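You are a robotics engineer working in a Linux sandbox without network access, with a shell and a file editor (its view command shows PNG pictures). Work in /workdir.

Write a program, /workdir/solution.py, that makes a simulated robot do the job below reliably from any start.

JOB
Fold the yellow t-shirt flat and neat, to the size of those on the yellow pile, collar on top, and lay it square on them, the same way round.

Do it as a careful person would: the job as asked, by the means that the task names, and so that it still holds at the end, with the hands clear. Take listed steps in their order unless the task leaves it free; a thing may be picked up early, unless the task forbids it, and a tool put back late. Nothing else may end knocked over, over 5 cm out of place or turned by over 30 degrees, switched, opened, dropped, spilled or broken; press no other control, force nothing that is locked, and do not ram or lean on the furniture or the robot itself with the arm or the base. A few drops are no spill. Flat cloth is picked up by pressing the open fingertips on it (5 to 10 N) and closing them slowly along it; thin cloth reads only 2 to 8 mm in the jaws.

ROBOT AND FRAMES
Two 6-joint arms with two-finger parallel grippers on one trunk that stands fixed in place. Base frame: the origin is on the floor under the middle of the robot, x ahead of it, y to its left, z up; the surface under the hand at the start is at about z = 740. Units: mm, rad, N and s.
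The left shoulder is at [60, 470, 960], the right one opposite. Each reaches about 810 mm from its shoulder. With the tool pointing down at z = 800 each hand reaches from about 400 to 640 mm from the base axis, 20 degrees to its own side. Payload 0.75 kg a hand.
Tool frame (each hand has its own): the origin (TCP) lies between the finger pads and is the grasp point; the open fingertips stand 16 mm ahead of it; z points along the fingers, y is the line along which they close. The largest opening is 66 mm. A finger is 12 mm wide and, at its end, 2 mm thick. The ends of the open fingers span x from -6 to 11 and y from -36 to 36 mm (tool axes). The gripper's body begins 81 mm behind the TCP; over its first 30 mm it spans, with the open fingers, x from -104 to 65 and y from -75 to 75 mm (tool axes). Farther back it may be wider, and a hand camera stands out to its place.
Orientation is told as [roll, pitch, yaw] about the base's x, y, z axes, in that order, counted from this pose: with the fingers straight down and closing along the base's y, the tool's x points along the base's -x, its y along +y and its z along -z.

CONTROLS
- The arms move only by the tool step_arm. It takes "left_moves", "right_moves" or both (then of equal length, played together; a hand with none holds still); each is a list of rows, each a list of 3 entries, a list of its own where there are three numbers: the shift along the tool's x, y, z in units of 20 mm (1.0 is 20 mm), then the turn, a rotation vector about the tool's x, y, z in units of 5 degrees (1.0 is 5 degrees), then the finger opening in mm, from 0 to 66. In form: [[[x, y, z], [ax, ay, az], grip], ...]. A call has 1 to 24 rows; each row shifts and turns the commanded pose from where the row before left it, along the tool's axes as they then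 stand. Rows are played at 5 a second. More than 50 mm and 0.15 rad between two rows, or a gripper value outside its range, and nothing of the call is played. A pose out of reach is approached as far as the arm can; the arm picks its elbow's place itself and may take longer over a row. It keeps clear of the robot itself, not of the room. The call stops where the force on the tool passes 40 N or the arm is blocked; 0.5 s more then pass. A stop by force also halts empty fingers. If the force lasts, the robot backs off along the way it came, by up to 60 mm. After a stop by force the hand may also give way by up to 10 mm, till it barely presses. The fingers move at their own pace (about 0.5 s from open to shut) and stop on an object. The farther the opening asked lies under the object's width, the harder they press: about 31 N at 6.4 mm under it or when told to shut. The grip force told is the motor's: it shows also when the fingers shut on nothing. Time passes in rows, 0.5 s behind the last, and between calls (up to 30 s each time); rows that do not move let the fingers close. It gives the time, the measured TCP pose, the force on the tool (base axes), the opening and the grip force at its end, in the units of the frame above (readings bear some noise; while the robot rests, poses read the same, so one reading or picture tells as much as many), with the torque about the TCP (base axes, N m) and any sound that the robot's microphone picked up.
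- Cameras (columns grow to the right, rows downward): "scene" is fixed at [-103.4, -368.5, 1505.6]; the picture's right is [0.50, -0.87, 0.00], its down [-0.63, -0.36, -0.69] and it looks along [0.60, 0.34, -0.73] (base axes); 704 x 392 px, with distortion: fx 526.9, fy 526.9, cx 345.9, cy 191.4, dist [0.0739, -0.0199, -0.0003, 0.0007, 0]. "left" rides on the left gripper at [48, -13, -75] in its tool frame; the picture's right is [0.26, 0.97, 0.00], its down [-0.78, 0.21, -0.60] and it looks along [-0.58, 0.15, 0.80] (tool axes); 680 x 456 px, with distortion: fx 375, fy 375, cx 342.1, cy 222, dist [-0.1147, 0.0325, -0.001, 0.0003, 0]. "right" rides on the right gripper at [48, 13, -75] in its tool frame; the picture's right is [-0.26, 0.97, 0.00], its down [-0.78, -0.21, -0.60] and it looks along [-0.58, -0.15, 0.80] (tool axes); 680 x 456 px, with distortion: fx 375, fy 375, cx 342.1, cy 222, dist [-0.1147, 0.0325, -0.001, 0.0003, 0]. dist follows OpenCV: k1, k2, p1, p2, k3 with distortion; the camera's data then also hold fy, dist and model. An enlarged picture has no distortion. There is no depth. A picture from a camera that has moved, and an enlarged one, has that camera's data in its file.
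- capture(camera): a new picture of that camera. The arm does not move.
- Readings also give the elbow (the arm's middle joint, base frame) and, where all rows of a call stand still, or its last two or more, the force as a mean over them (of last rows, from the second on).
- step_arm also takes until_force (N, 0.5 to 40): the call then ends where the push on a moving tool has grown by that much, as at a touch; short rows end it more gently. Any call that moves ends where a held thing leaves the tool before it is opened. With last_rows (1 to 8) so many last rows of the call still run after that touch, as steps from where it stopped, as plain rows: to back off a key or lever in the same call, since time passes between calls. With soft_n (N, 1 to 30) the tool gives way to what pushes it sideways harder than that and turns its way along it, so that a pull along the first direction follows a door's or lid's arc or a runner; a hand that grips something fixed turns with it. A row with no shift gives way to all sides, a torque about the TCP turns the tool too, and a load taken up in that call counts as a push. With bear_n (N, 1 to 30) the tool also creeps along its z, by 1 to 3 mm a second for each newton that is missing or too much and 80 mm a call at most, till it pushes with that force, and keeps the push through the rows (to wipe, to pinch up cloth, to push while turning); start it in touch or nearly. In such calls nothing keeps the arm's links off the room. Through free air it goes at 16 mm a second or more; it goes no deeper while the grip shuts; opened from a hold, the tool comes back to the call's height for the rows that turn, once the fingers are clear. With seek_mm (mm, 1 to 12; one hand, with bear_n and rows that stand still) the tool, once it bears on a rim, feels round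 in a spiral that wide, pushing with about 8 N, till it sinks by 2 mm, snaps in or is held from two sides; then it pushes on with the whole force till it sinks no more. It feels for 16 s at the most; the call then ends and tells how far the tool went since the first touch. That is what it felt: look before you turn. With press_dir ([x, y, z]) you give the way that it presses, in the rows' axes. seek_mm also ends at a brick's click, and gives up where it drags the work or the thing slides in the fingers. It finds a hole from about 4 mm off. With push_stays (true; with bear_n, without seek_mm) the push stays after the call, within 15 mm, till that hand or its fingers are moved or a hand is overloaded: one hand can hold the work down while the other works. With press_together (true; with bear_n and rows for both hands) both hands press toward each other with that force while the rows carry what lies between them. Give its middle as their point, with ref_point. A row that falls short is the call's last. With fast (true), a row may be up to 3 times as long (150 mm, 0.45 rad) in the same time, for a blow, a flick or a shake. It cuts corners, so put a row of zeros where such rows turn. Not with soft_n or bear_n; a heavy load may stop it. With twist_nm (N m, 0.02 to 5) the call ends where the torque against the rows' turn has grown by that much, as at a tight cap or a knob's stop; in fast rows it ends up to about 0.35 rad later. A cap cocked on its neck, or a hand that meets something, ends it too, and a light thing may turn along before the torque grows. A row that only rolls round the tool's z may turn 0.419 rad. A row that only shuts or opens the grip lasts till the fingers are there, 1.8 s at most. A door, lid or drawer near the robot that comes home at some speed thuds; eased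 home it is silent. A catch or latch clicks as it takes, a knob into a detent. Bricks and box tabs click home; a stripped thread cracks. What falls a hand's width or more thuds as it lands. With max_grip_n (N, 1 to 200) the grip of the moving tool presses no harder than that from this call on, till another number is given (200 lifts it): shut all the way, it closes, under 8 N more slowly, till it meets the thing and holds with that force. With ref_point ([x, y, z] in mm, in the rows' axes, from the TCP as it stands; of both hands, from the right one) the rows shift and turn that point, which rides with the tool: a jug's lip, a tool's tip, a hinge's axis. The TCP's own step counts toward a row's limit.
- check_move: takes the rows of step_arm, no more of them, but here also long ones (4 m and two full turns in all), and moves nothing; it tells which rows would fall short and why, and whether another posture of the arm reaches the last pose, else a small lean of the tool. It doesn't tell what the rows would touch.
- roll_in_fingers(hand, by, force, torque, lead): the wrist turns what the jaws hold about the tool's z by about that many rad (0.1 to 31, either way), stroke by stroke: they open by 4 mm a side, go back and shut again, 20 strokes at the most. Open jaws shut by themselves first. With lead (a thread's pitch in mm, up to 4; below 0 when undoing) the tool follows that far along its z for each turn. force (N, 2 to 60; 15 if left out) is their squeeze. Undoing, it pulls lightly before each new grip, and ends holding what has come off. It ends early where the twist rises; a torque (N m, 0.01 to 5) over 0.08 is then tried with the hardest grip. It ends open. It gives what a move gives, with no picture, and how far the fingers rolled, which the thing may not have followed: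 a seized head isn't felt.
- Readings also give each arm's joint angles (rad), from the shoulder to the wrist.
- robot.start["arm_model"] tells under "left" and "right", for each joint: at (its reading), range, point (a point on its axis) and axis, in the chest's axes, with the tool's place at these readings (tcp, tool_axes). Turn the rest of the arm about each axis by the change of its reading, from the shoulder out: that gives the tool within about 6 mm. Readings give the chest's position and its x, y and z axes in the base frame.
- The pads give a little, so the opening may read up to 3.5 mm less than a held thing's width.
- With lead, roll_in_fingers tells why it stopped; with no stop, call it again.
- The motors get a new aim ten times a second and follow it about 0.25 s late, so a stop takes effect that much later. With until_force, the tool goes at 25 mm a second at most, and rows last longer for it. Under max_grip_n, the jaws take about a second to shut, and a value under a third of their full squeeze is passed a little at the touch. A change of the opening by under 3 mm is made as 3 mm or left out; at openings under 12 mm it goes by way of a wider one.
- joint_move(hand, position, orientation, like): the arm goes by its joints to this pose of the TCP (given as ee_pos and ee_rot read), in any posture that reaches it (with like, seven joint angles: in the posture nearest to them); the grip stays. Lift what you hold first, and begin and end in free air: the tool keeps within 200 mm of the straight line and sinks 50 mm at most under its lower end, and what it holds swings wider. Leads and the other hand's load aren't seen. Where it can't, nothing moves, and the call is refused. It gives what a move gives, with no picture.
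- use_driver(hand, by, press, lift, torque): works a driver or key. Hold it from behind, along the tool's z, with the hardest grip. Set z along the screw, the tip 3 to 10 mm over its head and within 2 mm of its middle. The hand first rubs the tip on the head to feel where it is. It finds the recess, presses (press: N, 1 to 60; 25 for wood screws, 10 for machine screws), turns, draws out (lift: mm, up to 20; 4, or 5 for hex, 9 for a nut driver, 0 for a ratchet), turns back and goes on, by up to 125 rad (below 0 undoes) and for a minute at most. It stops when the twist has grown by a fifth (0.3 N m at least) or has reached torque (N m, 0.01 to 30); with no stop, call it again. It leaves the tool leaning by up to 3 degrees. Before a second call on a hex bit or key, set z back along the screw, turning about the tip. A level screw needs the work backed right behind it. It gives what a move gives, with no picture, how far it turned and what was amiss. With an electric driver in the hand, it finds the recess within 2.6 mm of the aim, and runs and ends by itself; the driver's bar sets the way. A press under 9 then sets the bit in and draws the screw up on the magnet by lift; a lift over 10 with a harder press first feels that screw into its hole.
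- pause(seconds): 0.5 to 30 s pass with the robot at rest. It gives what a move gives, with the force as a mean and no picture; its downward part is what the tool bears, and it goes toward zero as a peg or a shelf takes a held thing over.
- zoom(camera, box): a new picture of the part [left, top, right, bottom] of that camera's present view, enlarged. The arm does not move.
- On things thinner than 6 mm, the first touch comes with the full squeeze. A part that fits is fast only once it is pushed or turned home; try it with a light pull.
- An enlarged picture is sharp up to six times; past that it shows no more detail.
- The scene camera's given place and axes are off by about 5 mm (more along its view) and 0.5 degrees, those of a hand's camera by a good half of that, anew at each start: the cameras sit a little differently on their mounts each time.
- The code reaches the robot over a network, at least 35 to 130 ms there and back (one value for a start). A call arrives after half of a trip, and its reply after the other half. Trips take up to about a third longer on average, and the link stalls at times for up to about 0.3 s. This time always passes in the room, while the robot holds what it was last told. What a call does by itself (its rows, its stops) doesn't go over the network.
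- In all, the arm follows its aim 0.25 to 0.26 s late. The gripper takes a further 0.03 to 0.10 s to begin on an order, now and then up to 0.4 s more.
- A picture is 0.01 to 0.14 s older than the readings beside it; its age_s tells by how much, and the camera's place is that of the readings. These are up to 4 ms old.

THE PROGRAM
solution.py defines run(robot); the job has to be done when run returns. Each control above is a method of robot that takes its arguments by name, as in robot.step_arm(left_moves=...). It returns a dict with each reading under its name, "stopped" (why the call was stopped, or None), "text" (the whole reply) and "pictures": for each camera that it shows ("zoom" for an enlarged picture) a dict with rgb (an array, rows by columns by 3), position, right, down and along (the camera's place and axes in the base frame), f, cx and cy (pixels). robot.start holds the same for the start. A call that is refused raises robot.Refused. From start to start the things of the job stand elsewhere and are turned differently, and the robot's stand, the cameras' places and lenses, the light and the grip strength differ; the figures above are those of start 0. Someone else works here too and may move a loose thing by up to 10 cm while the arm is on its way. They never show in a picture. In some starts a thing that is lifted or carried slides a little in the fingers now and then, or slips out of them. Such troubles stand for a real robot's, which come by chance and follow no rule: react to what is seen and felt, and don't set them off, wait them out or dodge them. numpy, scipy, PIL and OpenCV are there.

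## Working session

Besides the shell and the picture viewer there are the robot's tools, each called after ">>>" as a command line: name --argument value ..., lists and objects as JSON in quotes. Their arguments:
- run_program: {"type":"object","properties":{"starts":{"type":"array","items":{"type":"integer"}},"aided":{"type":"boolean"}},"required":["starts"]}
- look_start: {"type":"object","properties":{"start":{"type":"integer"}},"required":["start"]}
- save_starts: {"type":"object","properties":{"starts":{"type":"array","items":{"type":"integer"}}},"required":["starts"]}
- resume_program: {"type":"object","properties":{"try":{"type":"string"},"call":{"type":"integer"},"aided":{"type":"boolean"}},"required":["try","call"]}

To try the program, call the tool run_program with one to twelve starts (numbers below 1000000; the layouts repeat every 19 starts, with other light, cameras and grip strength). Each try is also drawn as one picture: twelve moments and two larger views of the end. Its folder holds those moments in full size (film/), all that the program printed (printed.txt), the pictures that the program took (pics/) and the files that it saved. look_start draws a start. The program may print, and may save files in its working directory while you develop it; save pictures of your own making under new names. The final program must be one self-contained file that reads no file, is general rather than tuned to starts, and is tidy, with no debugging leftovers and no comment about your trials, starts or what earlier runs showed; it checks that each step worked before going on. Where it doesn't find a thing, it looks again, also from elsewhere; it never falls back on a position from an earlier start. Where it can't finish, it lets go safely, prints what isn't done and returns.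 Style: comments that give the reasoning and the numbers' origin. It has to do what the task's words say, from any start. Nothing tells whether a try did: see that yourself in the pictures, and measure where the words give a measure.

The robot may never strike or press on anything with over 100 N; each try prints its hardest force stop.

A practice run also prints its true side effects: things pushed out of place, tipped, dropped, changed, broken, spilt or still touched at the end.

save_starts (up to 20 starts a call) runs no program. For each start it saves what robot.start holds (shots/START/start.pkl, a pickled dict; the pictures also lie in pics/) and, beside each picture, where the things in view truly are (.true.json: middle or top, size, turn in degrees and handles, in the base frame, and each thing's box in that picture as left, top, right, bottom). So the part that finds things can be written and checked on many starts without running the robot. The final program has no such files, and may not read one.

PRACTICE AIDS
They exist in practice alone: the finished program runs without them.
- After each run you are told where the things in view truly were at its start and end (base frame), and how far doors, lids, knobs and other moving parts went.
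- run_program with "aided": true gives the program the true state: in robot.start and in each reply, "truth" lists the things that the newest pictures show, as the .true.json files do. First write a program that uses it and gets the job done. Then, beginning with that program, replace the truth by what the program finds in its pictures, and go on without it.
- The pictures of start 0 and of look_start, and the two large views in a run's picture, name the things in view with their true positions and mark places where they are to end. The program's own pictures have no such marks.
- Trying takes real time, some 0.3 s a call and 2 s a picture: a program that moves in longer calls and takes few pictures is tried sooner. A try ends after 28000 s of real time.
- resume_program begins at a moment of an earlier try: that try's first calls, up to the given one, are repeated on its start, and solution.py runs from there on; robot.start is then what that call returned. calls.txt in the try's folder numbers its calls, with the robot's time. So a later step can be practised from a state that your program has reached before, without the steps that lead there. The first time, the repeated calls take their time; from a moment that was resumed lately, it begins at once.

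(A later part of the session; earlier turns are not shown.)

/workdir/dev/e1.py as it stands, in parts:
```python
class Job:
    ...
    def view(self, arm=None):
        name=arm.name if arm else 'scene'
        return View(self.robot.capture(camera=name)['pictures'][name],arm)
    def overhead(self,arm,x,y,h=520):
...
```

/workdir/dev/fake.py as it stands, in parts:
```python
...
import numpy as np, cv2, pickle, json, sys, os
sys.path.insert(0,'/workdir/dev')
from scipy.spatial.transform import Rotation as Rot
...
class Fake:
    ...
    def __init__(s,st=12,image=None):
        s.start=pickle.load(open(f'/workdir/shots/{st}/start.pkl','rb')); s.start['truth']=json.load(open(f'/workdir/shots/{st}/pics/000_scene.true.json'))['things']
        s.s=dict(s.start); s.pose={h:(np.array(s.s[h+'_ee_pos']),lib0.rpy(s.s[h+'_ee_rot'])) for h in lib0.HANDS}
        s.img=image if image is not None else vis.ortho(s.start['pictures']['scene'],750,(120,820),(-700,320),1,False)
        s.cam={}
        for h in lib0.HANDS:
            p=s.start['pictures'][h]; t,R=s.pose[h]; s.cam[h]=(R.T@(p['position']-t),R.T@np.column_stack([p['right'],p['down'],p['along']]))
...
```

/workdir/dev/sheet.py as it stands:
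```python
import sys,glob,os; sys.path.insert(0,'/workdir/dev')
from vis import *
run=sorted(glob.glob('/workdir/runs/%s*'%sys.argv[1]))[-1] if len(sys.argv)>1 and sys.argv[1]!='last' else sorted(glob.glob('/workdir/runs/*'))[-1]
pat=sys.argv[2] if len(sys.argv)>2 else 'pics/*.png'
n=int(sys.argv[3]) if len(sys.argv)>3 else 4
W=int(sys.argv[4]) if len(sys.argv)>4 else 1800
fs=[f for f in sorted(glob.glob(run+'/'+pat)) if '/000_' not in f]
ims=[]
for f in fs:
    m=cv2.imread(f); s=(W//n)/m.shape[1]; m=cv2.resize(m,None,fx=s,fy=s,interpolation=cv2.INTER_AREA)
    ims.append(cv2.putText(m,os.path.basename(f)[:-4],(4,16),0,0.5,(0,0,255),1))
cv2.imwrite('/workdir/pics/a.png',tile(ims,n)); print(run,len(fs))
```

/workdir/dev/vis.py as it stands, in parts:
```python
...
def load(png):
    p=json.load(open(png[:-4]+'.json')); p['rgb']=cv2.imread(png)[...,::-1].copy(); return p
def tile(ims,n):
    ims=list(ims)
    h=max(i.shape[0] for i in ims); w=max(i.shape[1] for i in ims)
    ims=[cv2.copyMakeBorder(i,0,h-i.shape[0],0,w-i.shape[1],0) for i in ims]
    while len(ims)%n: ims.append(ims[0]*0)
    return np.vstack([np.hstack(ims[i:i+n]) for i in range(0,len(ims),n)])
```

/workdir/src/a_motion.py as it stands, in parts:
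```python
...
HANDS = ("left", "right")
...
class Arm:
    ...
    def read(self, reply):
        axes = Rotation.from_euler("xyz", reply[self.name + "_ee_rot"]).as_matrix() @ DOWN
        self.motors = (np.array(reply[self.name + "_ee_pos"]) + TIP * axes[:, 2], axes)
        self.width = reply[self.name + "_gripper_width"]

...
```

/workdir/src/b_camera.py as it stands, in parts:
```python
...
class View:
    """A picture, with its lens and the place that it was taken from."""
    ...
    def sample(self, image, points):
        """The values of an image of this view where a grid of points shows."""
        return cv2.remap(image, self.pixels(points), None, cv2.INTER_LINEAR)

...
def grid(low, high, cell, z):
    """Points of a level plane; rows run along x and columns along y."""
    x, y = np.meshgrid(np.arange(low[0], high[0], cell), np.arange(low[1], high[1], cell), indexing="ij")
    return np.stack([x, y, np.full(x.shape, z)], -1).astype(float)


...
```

```bash
cd /workdir; cat > dev/tops.py <<'E'
import sys,glob,os; sys.path.insert(0,'/workdir/dev')
from vis import *
# usage: tops.py RUN [pattern] [cols] [width] [crop]
runs=sorted(glob.glob('/workdir/runs/%s*'%sys.argv[1]) if '_' not in sys.argv[1] else sum([glob.glob('/workdir/runs/'+a) for a in sys.argv[1].split(',')],[]),key=lambda r:(r.split('_')[0],len(r),r))
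pat=sys.argv[2] if len(sys.argv)>2 else 'top*.jpg'
n=int(sys.argv[3]) if len(sys.argv)>3 else 0
W=int(sys.argv[4]) if len(sys.argv)>4 else 1800
crop=sys.argv[5] if len(sys.argv)>5 else 'w'
rows=[[f for p in pat.split(',') for f in sorted(glob.glob(r+'/'+p))] for r in runs]
cols=n or max(map(len,rows)); ims=[]
for r,fs in zip(runs,rows):
    for f in fs:
        m=cv2.imread(f)
        if m.shape[1]==1020: m={'w':m[20:680,40:700],'p':m[130:660,490:],'a':m}[crop]
        s=(W//cols)/m.shape[1]; m=cv2.resize(m,None,fx=s,fy=s,interpolation=cv2.INTER_AREA)
        ims.append(cv2.putText(m,r.split('start')[-1]+':'+os.path.basename(f)[:-4].replace('top',''),(4,14),0,0.5,(0,0,255),1))
    if not n and ims: ims+=[ims[0]*0]*(cols-len(fs))
cv2.imwrite('/workdir/pics/a.jpg',tile(ims,cols),[1,90]); print(len(ims))
E
python3 dev/tops.py 007 'top*.jpg' 0 1500; grep -h -v TRUTH runs/007_start0/log.txt | tail -42 | cut -c1-170; grep -h -e '^cal' -e '>' runs/007*/log.txt | cut -c1-220
```

```text
24
  #19 step_arm rows 5 t 18.1 real 26 | l at [ 410  294 1155] err [ 0 -2 -2] F [ 4 -4  3] w 65.9 | r at [ 318 -237  974] err [ 1 -1  4] F [1 1 4] w 65.9
  #21 step_arm rows 7 t 20.2 real 30 | l at [ 410  294 1155] err [ 0 -2 -2] F [ 3 -4  2] w 65.9 | r at [ 385 -192  940] err [-2 -1  1] F [-7 -2  2] w 65.9
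  #23 step_arm rows 5 t 21.9 real 33 | l at [ 410  295 1155] err [ 0 -2 -2] F [ 4 -3  2] w 65.9 | r at [ 341 -115  986] err [ 2  1 -4] F [6 5 0] w 65.9
  #25 step_arm rows 4 t 23.4 real 35 | l at [ 410  295 1154] err [ 0 -2 -2] F [ 3 -4  2] w 65.9 | r at [ 304 -150 1102] err [ 0  0 -9] F [-1  0 -4] w 65.9
  #27 step_arm rows 8 t 25.7 real 38 | l at [ 409  295 1154] err [ 0 -1 -2] F [ 2 -2  2] w 65.9 | r at [ 359 -144  913] err [ 1 -1  0] F [-12  -9  -1] w 65.9
  #29 step_arm rows 5 t 27.4 real 41 | l at [ 409  295 1154] err [-1 -1 -2] F [ 2 -3  2] w 65.9 | r at [ 415 -270  997] err [ 4  1 -6] F [10  5  1] w 65.9
  #31 step_arm rows 7 t 29.6 real 44 | l at [ 409  295 1155] err [-1 -1 -2] F [ 3 -2  2] w 65.9 | r at [ 321 -147  915] err [ 0  0 -6] F [3 9 0] w 65.9
  #33 step_arm rows 5 t 31.4 real 46 | l at [ 409  295 1155] err [-1 -1 -2] F [ 2 -3  2] w 65.9 | r at [ 375 -194 1132] err [ 0  2 -8] F [ 0 -1 -4] w 65.9
  #35 step_arm rows 3 t 32.7 real 48 | l at [ 409  295 1155] err [-1 -1 -2] F [ 2 -2  1] w 65.9 | r at [ 411 -293 1155] err [ 1  3 -2] F [6 5 4] w 65.9
cal 0.9951807228915662 16 6.015528492 [(array([ 0.3, -0.1, -0. , -1.6,  0.1, -1.2]), array([0.8, 3.6, 1.4])), (array([ 1.2, -0. ,  0.3, -3.4, -0.5, -1.9]), array([ 0.3, -
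  #36 step_arm rows 8 t 40.9 real 66 | l at [ 480  133 1128] err [-1  1  2] F [-1  2  0] w 65.9 | r at [ 496 -152 1128] err [  2   2 -11] F [8 9 5] w 65.9
  #39 step_arm rows 7 t 43.2 real 70 | l at [ 411  169 1152] err [ 1 -1 -5] F [ 6 -9  5] w 65.9 | r at [ 411 -206 1152] err [ 2  2 -5] F [7 8 5] w 65.9
pinch {'right': (array([ 437. , -123.8]), array([2.6, 0. ]))}
  #42 step_arm rows 10 t 46.6 real 74 | l at [ 411  169 1152] err [ 1 -1 -5] F [ 3 -6  2] w 65.9 | r at [ 440 -123  855] err [3 1 5] F [2 1 3] w 35.9
  #43 step_arm rows 2 t 47.6 real 76 | l at [ 411  169 1152] err [ 1 -1 -4] F [ 4 -5  2] w 65.9 | r at [ 440 -123  770] err [3 1 5] F [1 2 3] w 35.9
  #44 step_arm rows 3 t 48.8 real 81 | l at [ 411  169 1152] err [ 1 -1 -4] F [ 4 -4  3] w 65.9 | r at [ 440 -122  742] err [ 5  2 12] F [ 0  0 14] w 36.5
  #46 step_arm rows 11 t 51.7 real 99 | l at [ 410  169 1153] err [ 1 -1 -4] F [ 3 -5  2] w 65.9 | r at [ 434 -131  776] err [ -1  -6 -14] F [ 3  1 -4] w 4.9
  #48 step_arm rows 18 t 56.1 real 127 | l at [ 418  187 1165] err [ 8 17  8] F [-2 12  4] w 65.9 | r at [ 329  146 1225] err [ 29 -14 -15] F [ -3 -21 -10] w 4.3
  #50 step_arm rows 19 t 60.7 real 151 | l at [ 409  173 1161] err [-1  3  4] F [-1  2  0] w 65.9 | r at [ 612 -202  752] err [ 2 -2  0] F [-14  -8   3] w 4.6
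  #51 step_arm rows 6 t 62.5 real 157 | l at [ 409  173 1161] err [-1  3  4] F [-1  1  0] w 65.9 | r at [ 615 -210  852] err [ -2  -3 -19] F [ 0 -1 -4] w 29.7
  #52 step_arm rows 12 t 65.8 real 160 | l at [ 479  133 1129] err [-3  1  3] F [-4  6 -4] w 65.9 | r at [ 496 -151 1132] err [ 1  2 -8] F [ 2  1 -2] w 65.6
  #55 step_arm rows 7 t 68.0 real 163 | l at [ 411  170 1152] err [ 1  0 -4] F [ 6 -9  5] w 65.9 | r at [ 412 -207 1152] err [ 2  1 -5] F [6 7 5] w 65.6
span 401.7802478149369 -57.96007934181293
pinch {'left': (array([268. ,  16.4]), array([4.6, 0. ])), 'right': (array([ 608.6, -196.8]), array([-33.5,  12. ]))}
  #58 step_arm rows 11 t 71.8 real 168 | l at [268  16 855] err [ 0 -1  5] F [ 0 -1  2] w 35.9 | r at [ 609 -200  851] err [ 0 -3  0] F [-12  -8   0] w 35.6
  #59 step_arm rows 2 t 72.9 real 169 | l at [269  15 771] err [ 1 -1  6] F [ 0 -2  2] w 35.9 | r at [ 611 -197  770] err [2 0 5] F [1 0 3] w 35.6
  #60 step_arm rows 3 t 74.2 real 173 | l at [270  15 742] err [ 3 -3 12] F [-3  6 12] w 36.2 | r at [ 611 -197  742] err [ 4  0 12] F [-11  -6  11] w 36.2
  #63 step_arm rows 11 t 77.7 real 196 | l at [266  22 780] err [  0   5 -10] F [ 1 -2 -4] w 3.0 | r at [ 603 -201  772] err [ -3  -4 -18] F [ 1  0 -4] w 4.6
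  #66 step_arm rows 14 t 81.3 real 214 | l at [ 290  180 1078] err [ 0 -1 -2] F [ 6 -6  3] w 2.7 | r at [ 292 -220 1078] err [ 2  1 -2] F [5 6 4] w 4.3
  #68 step_arm rows 14 t 84.9 real 231 | l at [607 178 754] err [-3 -3  2] F [-11   6   1] w 2.7 | r at [ 610 -220  754] err [0 1 2] F [-13  -5   0] w 4.3
  #69 step_arm rows 6 t 86.9 real 237 | l at [616 181 855] err [ -4   0 -16] F [12 -6 -2] w 29.7 | r at [ 619 -222  857] err [ -1  -1 -14] F [ 5  2 -1] w 30.5
  #70 step_arm rows 14 t 90.6 real 240 | l at [ 481  130 1120] err [-1 -2 -6] F [-1  1 -2] w 65.6 | r at [ 495 -151 1130] err [ 1  3 -9] F [-1  0 -4] w 65.9
  #73 step_arm rows 7 t 92.8 real 244 | l at [ 411  170 1152] err [ 1  0 -5] F [ 6 -9  6] w 65.6 | r at [ 412 -207 1152] err [ 2  2 -5] F [7 8 6] w 65.9
span 123.72123205486514 -88.11050581873154
Traceback (most recent call last):
  File "solution.py", line 567, in run
    yaw=J.pinch(spots)
  File "solution.py", line 530, in pinch
    M=self.motion; plan={a:self.pinch_pose(a,*spots[a]) for a in spots}; log('pinch',{a.name:(spots[a][0],np.degrees(plan[a][1:])) for a in spots})
                                                                                                                     ~~~~~~~^^^^
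TypeError: 'NoneType' object is not subscriptable

cal 0.9951807228915662 16 6.015528492 [(array([ 0.3, -0.1, -0. , -1.6,  0.1, -1.2]), array([0.8, 3.6, 1.4])), (array([ 1.2, -0. ,  0.3, -3.4, -0.5, -1.9]), array([ 0.3, -2.3, -1.4]))]
cal 0.9865403788634097 16 5.876664931 [(array([ 0.2,  0.6, -0. ,  0.1,  0.1,  1.2]), array([-1.3, -3.4,  1.5])), (array([-1.4,  0.3,  0.2,  4.3, -0.7, -6.2]), array([-0.1,  2.5,  0.3]))]
cal 0.9899521531100478 16 5.399769844 [(array([ 0.6,  0.2, -0.1, -0.4, -0.4, -2.4]), array([-5.5,  2. ,  3.2])), (array([-0. , -0.1, -0.4,  1.1, -1.7,  2.5]), array([ 4.1,  1.3, -3.5]))]
     > right hand out of reach, approached as far as the arm can: row 9 (row 9: the arm is stretched; short by 23.0 mm and 0.262 rad)
<run_path>.Interrupted: a pose was out of reach
cal 0.9887429643527205 16 5.344107907 [(array([-1.3,  0.5, -0.3,  3. , -1.3, -2.5]), array([-2.7,  1.9, -3.6])), (array([-1.2, -0.2, -0.1,  2.3,  0.8, -0.2]), array([3.7, 1.1, 1.1]))]
     > right hand out of reach, approached as far as the arm can: row 7 (row 7: the arm is stretched; short by 11.0 mm and 0.0 rad)
<run_path>.Interrupted: a pose was out of reach
cal 0.9952807928268051 16 5.326547842 [(array([-1.3,  0.5, -0.7,  1.9, -0.8, -0.6]), array([ 1.7, -0.1,  0.5])), (array([-2.5,  0. ,  0.1,  4.4,  2.3, -1.3]), array([0.4, 1.7, 3.7]))]
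     > stops so far: 1, the hardest at 40 N
     > stopped in row 2 (right hand): the force on the tool passed its limit at 40 N (the readings are from after the stop); the commanded pose is now the measured one
<run_path>.Interrupted: stopped in row 2 (right hand): the force on the tool passed its limit at 40 N (the readings are from after the stop); the commanded pose is now the measured one
cal 0.989912883998166 16 5.44871716 [(array([-0.5,  0. , -0.4,  0.2, -1.4, -2.9]), array([-3.2, -0.5, -0.8])), (array([-0.9, -0.1,  0. ,  1.1,  0.1, -4.4]), array([-1.9, -2.1, -0.8]))]
     > stops so far: 1, the hardest at 40 N
     > stopped in row 14 (left hand): the force on the tool passed its limit at 40 N (the readings are from after the stop); the commanded pose is now the measured one
<run_path>.Interrupted: stopped in row 14 (left hand): the force on the tool passed its limit at 40 N (the readings are from after the stop); the commanded pose is now the measured one
```

View /workdir/pics/a.jpg

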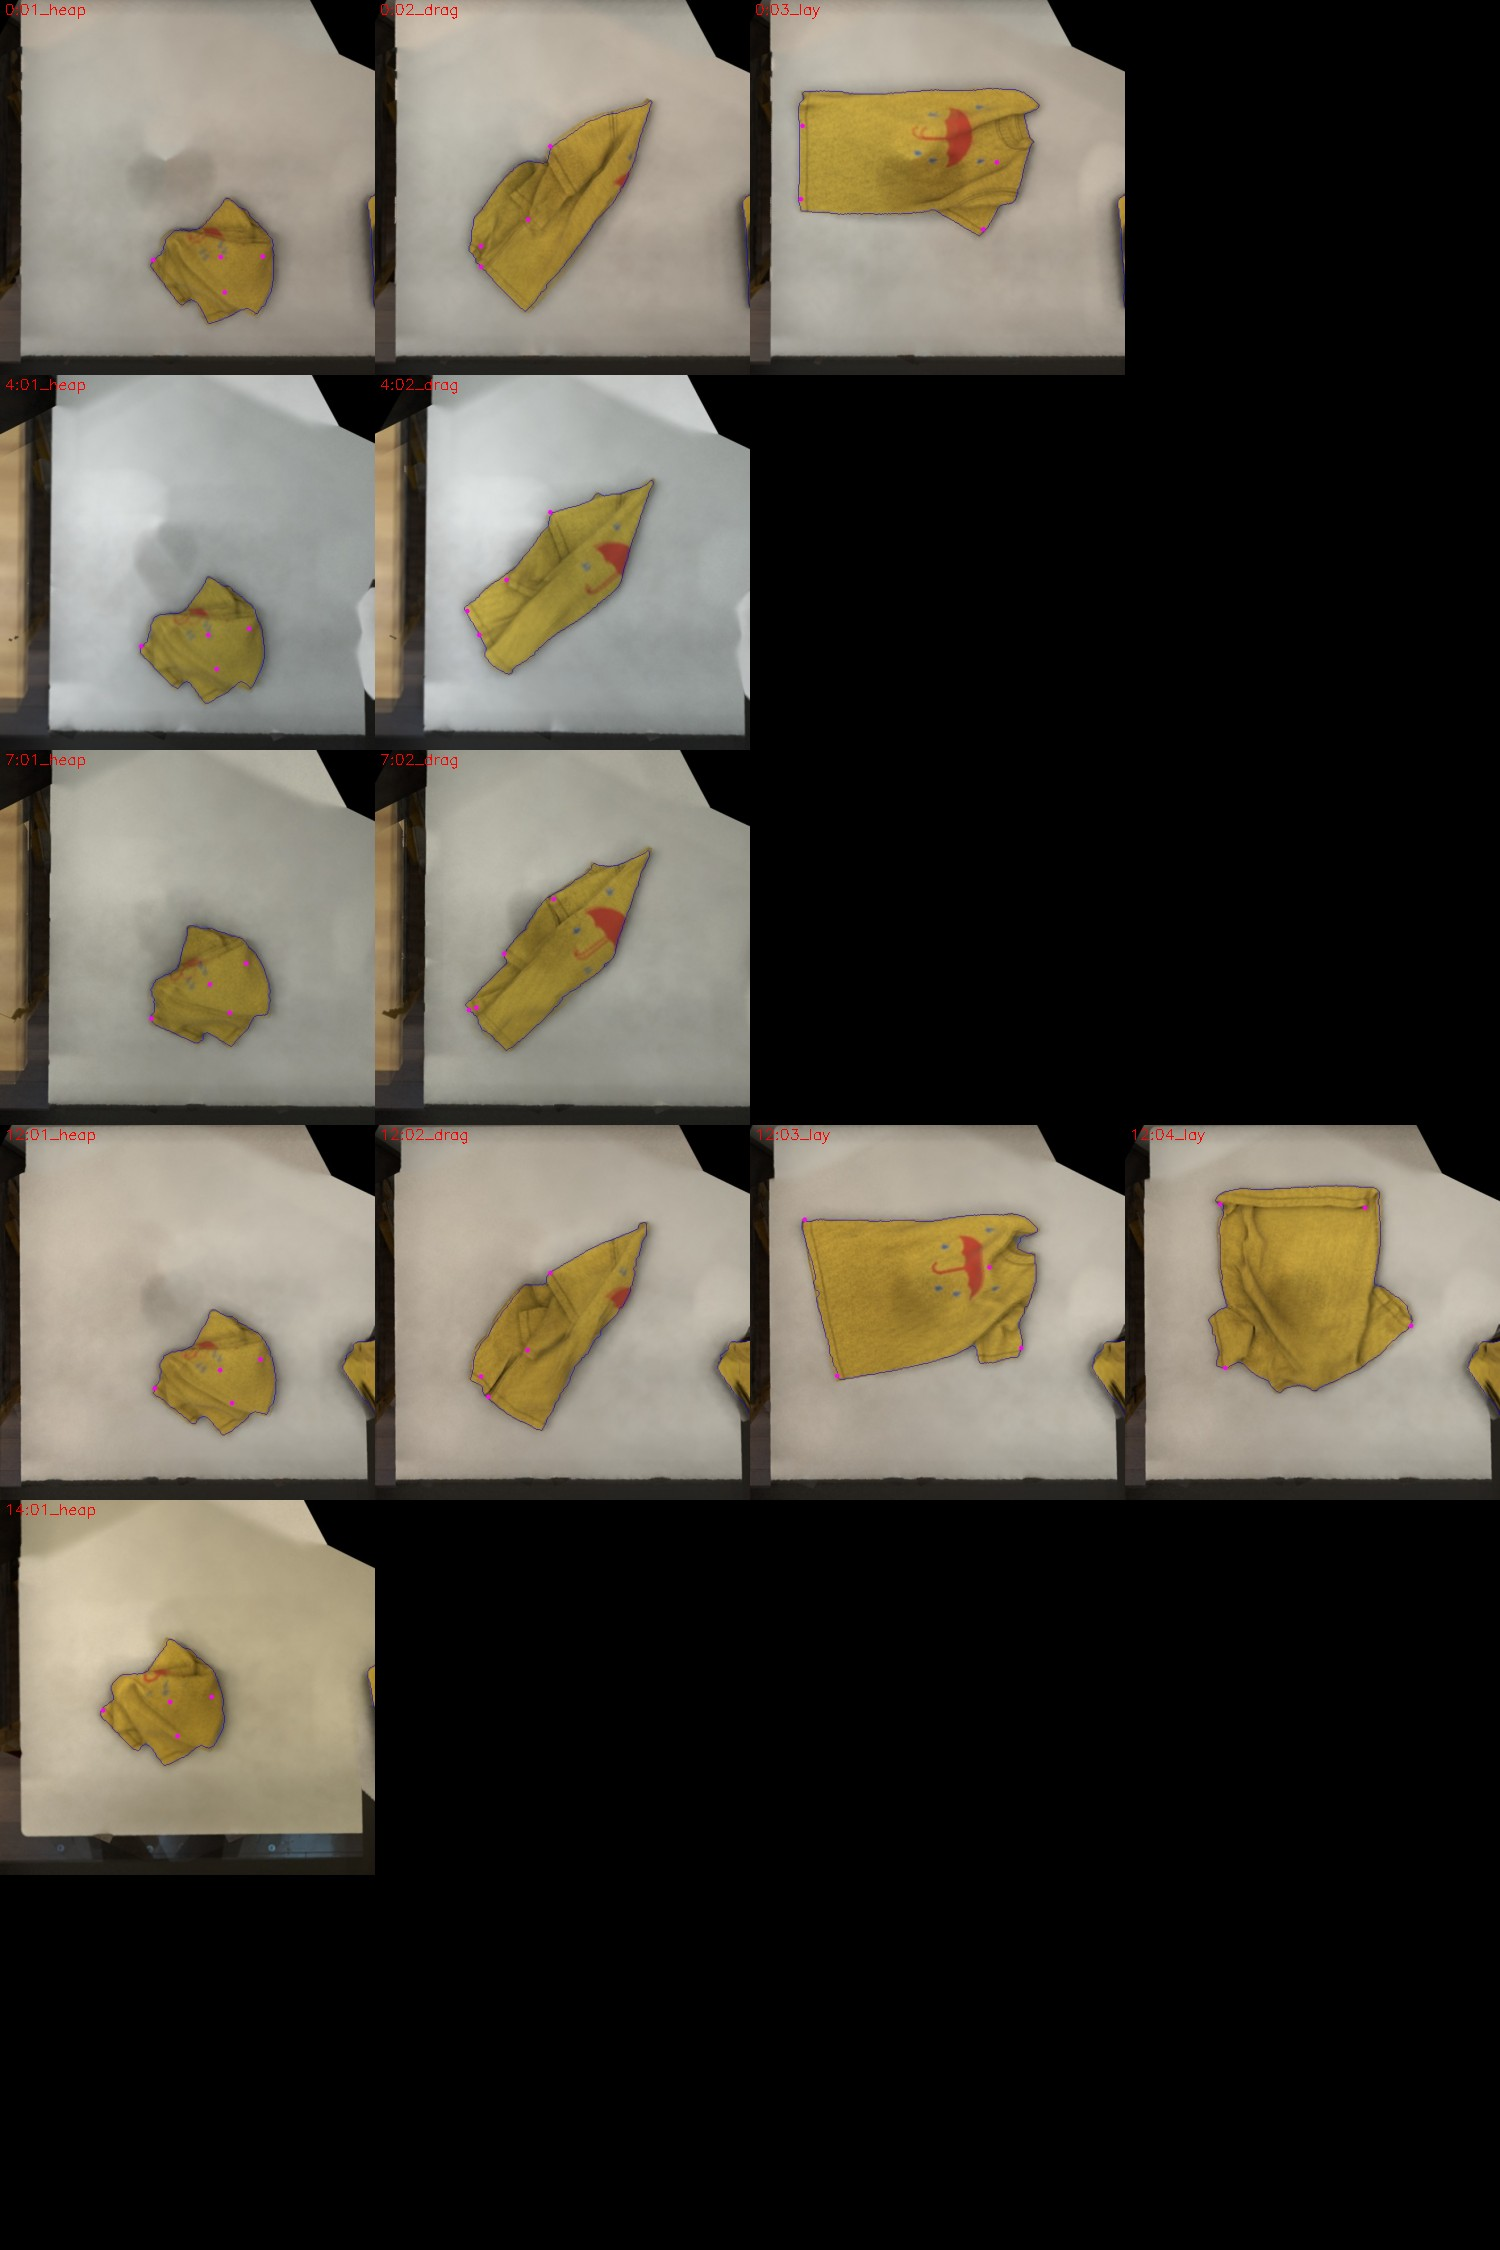

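```bash
cd /workdir; for s in 4 7; do grep -v TRUTH runs/007_start$s/log.txt | grep -B5 'stops so far' | cut -c1-170; done; grep -B2 '> right' runs/007_start14/log.txt | cut -c1-170; grep -A9 span runs/007_start12/log.txt | tail -10 | cut -c1-330;  python3 dev/tops.py 007_start12,007_start0 'top0[34]*.jpg' 3 1980; cp pics/a.jpg pics/b.jpg; python3 dev/sheet.py 007_start12 'pics/[01][06-9]*.png' 8 1900
```

```text
pinch {'left': (array([298.6,  60.1]), array([-39.8,   0. ])), 'right': (array([ 600.3, -199.1]), array([-43.4,  12. ]))}
  #58 step_arm rows 11 t 71.9 real 168 | l at [301  62 856] err [2 2 5] F [ 1 -2  2] w 36.0 | r at [ 596 -208  849] err [-4 -9 -1] F [-9 -5  1] w 36.0
  #59 step_arm rows 2 t 72.9 real 169 | l at [301  60 773] err [3 0 8] F [1 0 1] w 36.0 | r at [ 599 -204  766] err [-1 -6  1] F [1 0 2] w 36.0
  #60 step_arm rows 3 t 74.1 real 174 | l at [300  57 744] err [ 4 -3 14] F [-2  6 15] w 36.4 | r at [ 601 -202  740] err [ 0 -8 10] F [-4  0 18] w 38.1
  #63 step_arm rows 11 t 75.3 real 184 | l at [303  58 745] err [  7  -1 -45] F [-1  3  6] w 21.4 | r at [ 600 -202  740] err [ -1  -7 -50] F [8 7 5] w 24.5
     > stops so far: 1, the hardest at 40 N
  #59 step_arm rows 2 t 67.0 real 170 | l at [288  46 773] err [ 2 -1  8] F [ 1 -2  4] w 36.1 | r at [ 611 -189  768] err [2 3 3] F [4 2 1] w 35.7
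  #60 step_arm rows 3 t 68.7 real 178 | l at [288  44 745] err [ 5 -5 14] F [-1  3 14] w 35.7 | r at [ 609 -191  743] err [ 2  5 13] F [ 1  4 14] w 36.9
  #63 step_arm rows 11 t 72.1 real 202 | l at [282  53 782] err [-2  4 -8] F [ 0  0 -5] w 2.3 | r at [ 601 -198  771] err [ -5  -1 -19] F [ 3  2 -4] w 3.4
  #66 step_arm rows 13 t 75.4 real 220 | l at [ 290  180 1079] err [ 0  0 -1] F [ 5 -6  4] w 2.3 | r at [ 293 -220 1077] err [ 3  1 -3] F [4 5 3] w 3.4
  #68 step_arm rows 14 t 79.0 real 239 | l at [595 159 780] err [-15 -21  28] F [13 -7  2] w 2.3 | r at [ 583 -223  772] err [-27  -2  20] F [11  6 -2] w 3.4
     > stops so far: 1, the hardest at 40 N
  #51 step_arm rows 6 t 63.5 real 167 | l at [ 408  172 1160] err [-2  2  3] F [ 1 -1  2] w 65.9 | r at [ 618 -204  855] err [  1   3 -16] F [13  6 -2] w 30.0
  #52 step_arm rows 12 t 66.0 real 169 | l at [ 469  134 1138] err [-12   2  12] F [-4  6 -4] w 65.9 | r at [ 538 -154 1070] err [ 44   0 -70] F [-2 -1 -1] w 65.9
     > right hand out of reach, approached as far as the arm can: row 9 (row 9: the arm is stretched; short by 23.0 mm and 0.262 rad)
span 257.4001778724201 77.27738403192096
pinch {'left': (array([621.2, 172.2]), array([22.1, 20. ])), 'right': (array([370.1, 115.5]), array([102.1,  32. ]))}
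  #76 step_arm rows 10 t 93.8 real 249 | l at [623 173 849] err [ 2  0 -1] F [ 1 -1  1] w 35.6 | r at [373 112 848] err [ 4 -4 -1] F [-6 -8  1] w 36.0
  #77 step_arm rows 2 t 94.9 real 250 | l at [622 169 770] err [ 0 -3  5] F [ 2 -1  3] w 35.6 | r at [374 114 769] err [ 4 -2  4] F [0 1 3] w 36.0
  #78 step_arm rows 3 t 96.2 real 254 | l at [623 168 741] err [ 2 -7 11] F [-1  0  8] w 35.5 | r at [374 116 738] err [ 8 -1  8] F [ -6 -10   9] w 35.9
  #81 step_arm rows 11 t 99.1 real 271 | l at [614 172 770] err [ -7  -3 -20] F [ 6 -4 -5] w 4.1 | r at [372 112 772] err [  6  -5 -18] F [10 13 -4] w 4.0
  #84 step_arm rows 17 t 103.5 real 292 | l at [ 291  106 1176] err [ 1 -2 -4] F [ 4 -9  6] w 3.9 | r at [ 290 -144 1175] err [ 0  5 -5] F [1 5 0] w 3.9
TRUTH hang {'centre': [291.0, -26.0, 987.0], 'corners': [[331.0, -184.0, 859.0], [297.0, 119.0, 1165.0], [210.0, 127.0, 866.0], [273.0, -217.0, 876.0]], 'top_z': 1195.0, 'own_corners': [[297.0, 119.0, 1165.0], [282.0, -151.0, 1172.0], [282.0, -211.0, 865.0], [216.0, 115.0, 859.0]], 'lies_open': 0.13, 'neck': [268.0, -11.0, 793.0
  #86 step_arm rows 17 t 107.6 real 308 | l at [658 103 752] err [-2 -6  0] F [-12   6   3] w 3.9 | r at [ 658 -146  751] err [-2  3 -1] F [-12  -7   3] w 3.7
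  #87 step_arm rows 6 t 109.5 real 314 | l at [665 107 852] err [ -5  -2 -19] F [ 0  0 -3] w 29.9 | r at [ 667 -147  851] err [ -3   1 -20] F [ 3  1 -4] w 29.7
3
/workdir/runs/007_start12 24
```

View /workdir/pics/b.jpg

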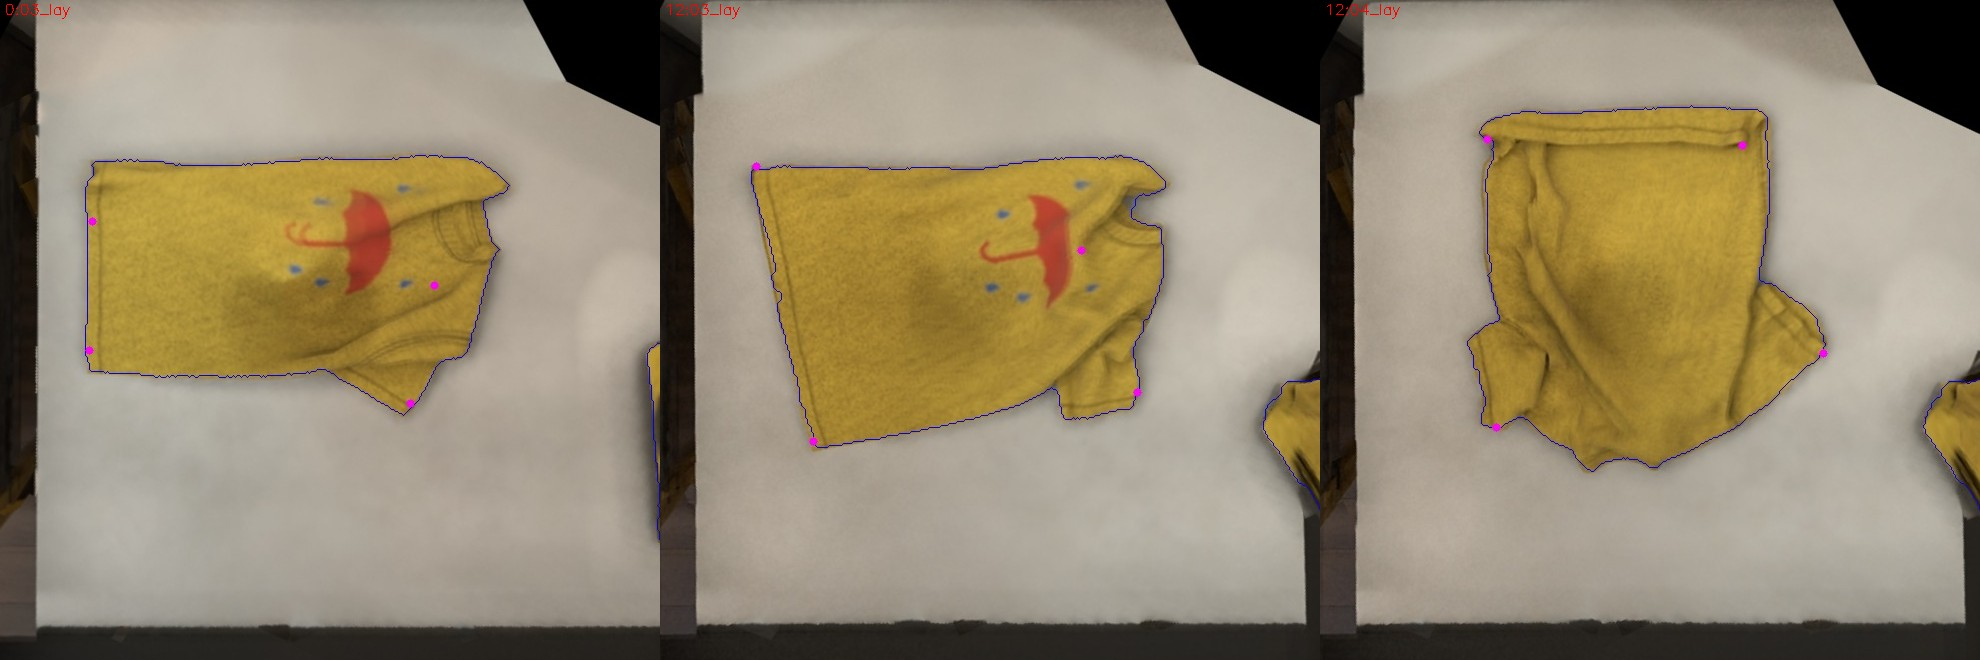

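View /workdir/pics/a.png

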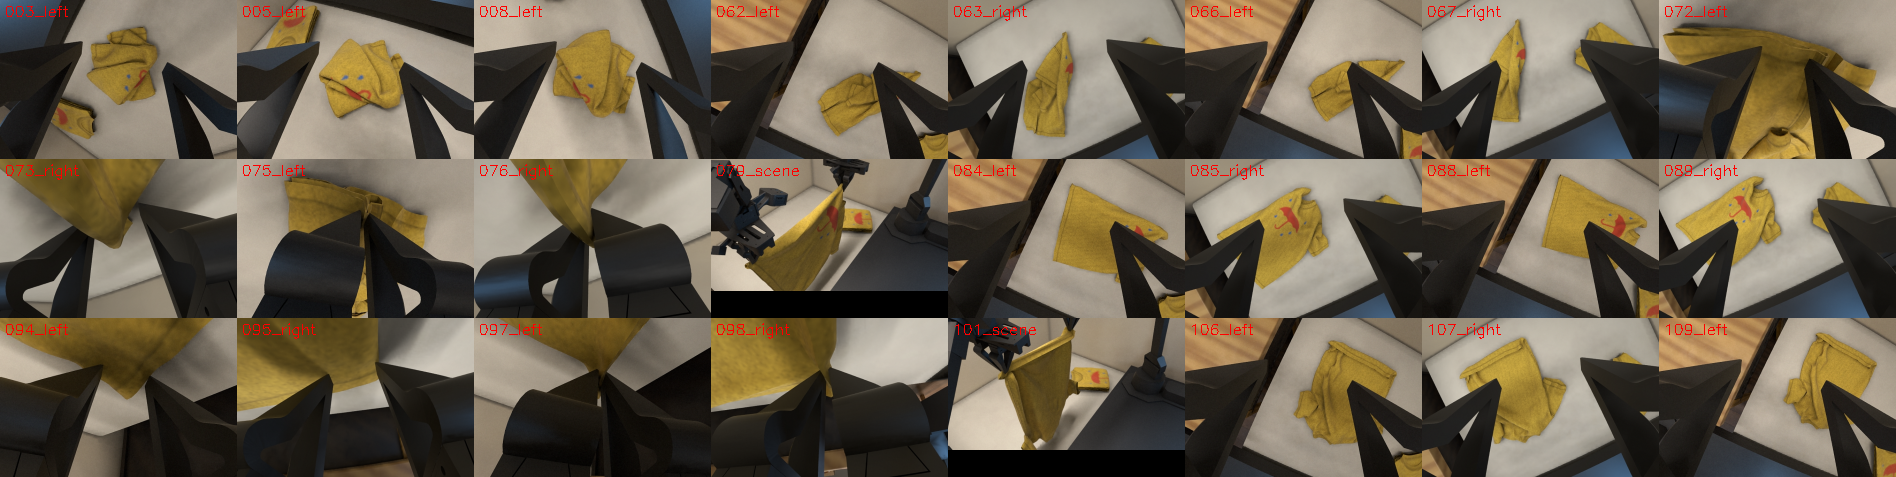

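```bash
cd /workdir; cat > dev/off.py <<'E'
import sys,pickle,glob,os; sys.path.insert(0,'/workdir/dev')
exec(''.join(open(f).read() for f in sorted(glob.glob('/workdir/src/*.py'))+['/workdir/dev/dbg.py']))
from vis import tile
def log(*a):
    with np.printoptions(precision=1,suppress=True): print(*a)
def load_views(f):
    out=[]
    for d in pickle.load(open(f,'rb')):
        v=View.__new__(View); v.__dict__.update(d); v.rgb=cv2.imdecode(d['rgb'],1); out.append(v)
    return out
E
cat > /tmp/t.py <<'E'
exec(open('/workdir/dev/off.py').read())
import vis
ims=[]
for st in (7,0,14,4):
    V=load_views(f'runs/007_start{st}/views01.pkl'); sc=View(pickle.load(open(f'shots/{st}/start.pkl','rb'))['pictures']['scene'])
    for z in (740,868):
        pts=grid((0,50),(900,450),2,z)
        for v in (V[2],sc):
            im=np.ascontiguousarray(v.sample(v.rgb,pts)[::-1,::-1,::-1])
            for y in (200,250,300): im[::4,(450-y)//2]=(255,0,0)
            for x in (150,200,250): im[(900-x)//2,::4]=(0,0,255)
            ims.append(cv2.putText(im,f'{st} z{z}',(4,14),0,.5,(0,0,255)))
cv2.imwrite('pics/a.jpg',tile(ims,8))
import pickle
T=[]
for f in glob.glob('runs/007*/trace.pkl'):
    tr=pickle.load(open(f,'rb'))
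    for h in HANDS:
        t=[x for x in tr if x[1]==h]
        for a,b in zip(t,t[1:]):
            if b[0]<42 and np.abs(b[2]-a[2]).max()>0.05: T.append((b[2],b[2]-a[2],b[3]-b[2]))
q,d,e=map(np.array,zip(*T))
for j in range(6):
    g=[0*q[:,0],np.sin(q[:,1]),np.sin(q[:,1]+q[:,2]),0*q[:,0],0*q[:,0],0*q[:,0]][j]
    A=np.c_[np.tanh(d[:,j]/0.02),np.ones(len(q)),g]; x=np.linalg.lstsq(A,e[:,j],rcond=None)[0]; print(j,np.degrees(x).round(2),np.degrees(e[:,j].std()).round(2),np.degrees((e[:,j]-A@x).std()).round(2))
E
python3 /tmp/t.py
```

```text
0 [-0.01  0.07  0.  ] 0.24 0.24
1 [-0.99 -0.56  1.25] 1.17 0.84
2 [ -0.18  16.24 -16.93] 1.73 1.42
3 [-0.24 -0.24  0.  ] 0.38 0.3
4 [-0.28 -0.02  0.  ] 0.79 0.74
5 [-0.2   0.02  0.  ] 0.54 0.5
```

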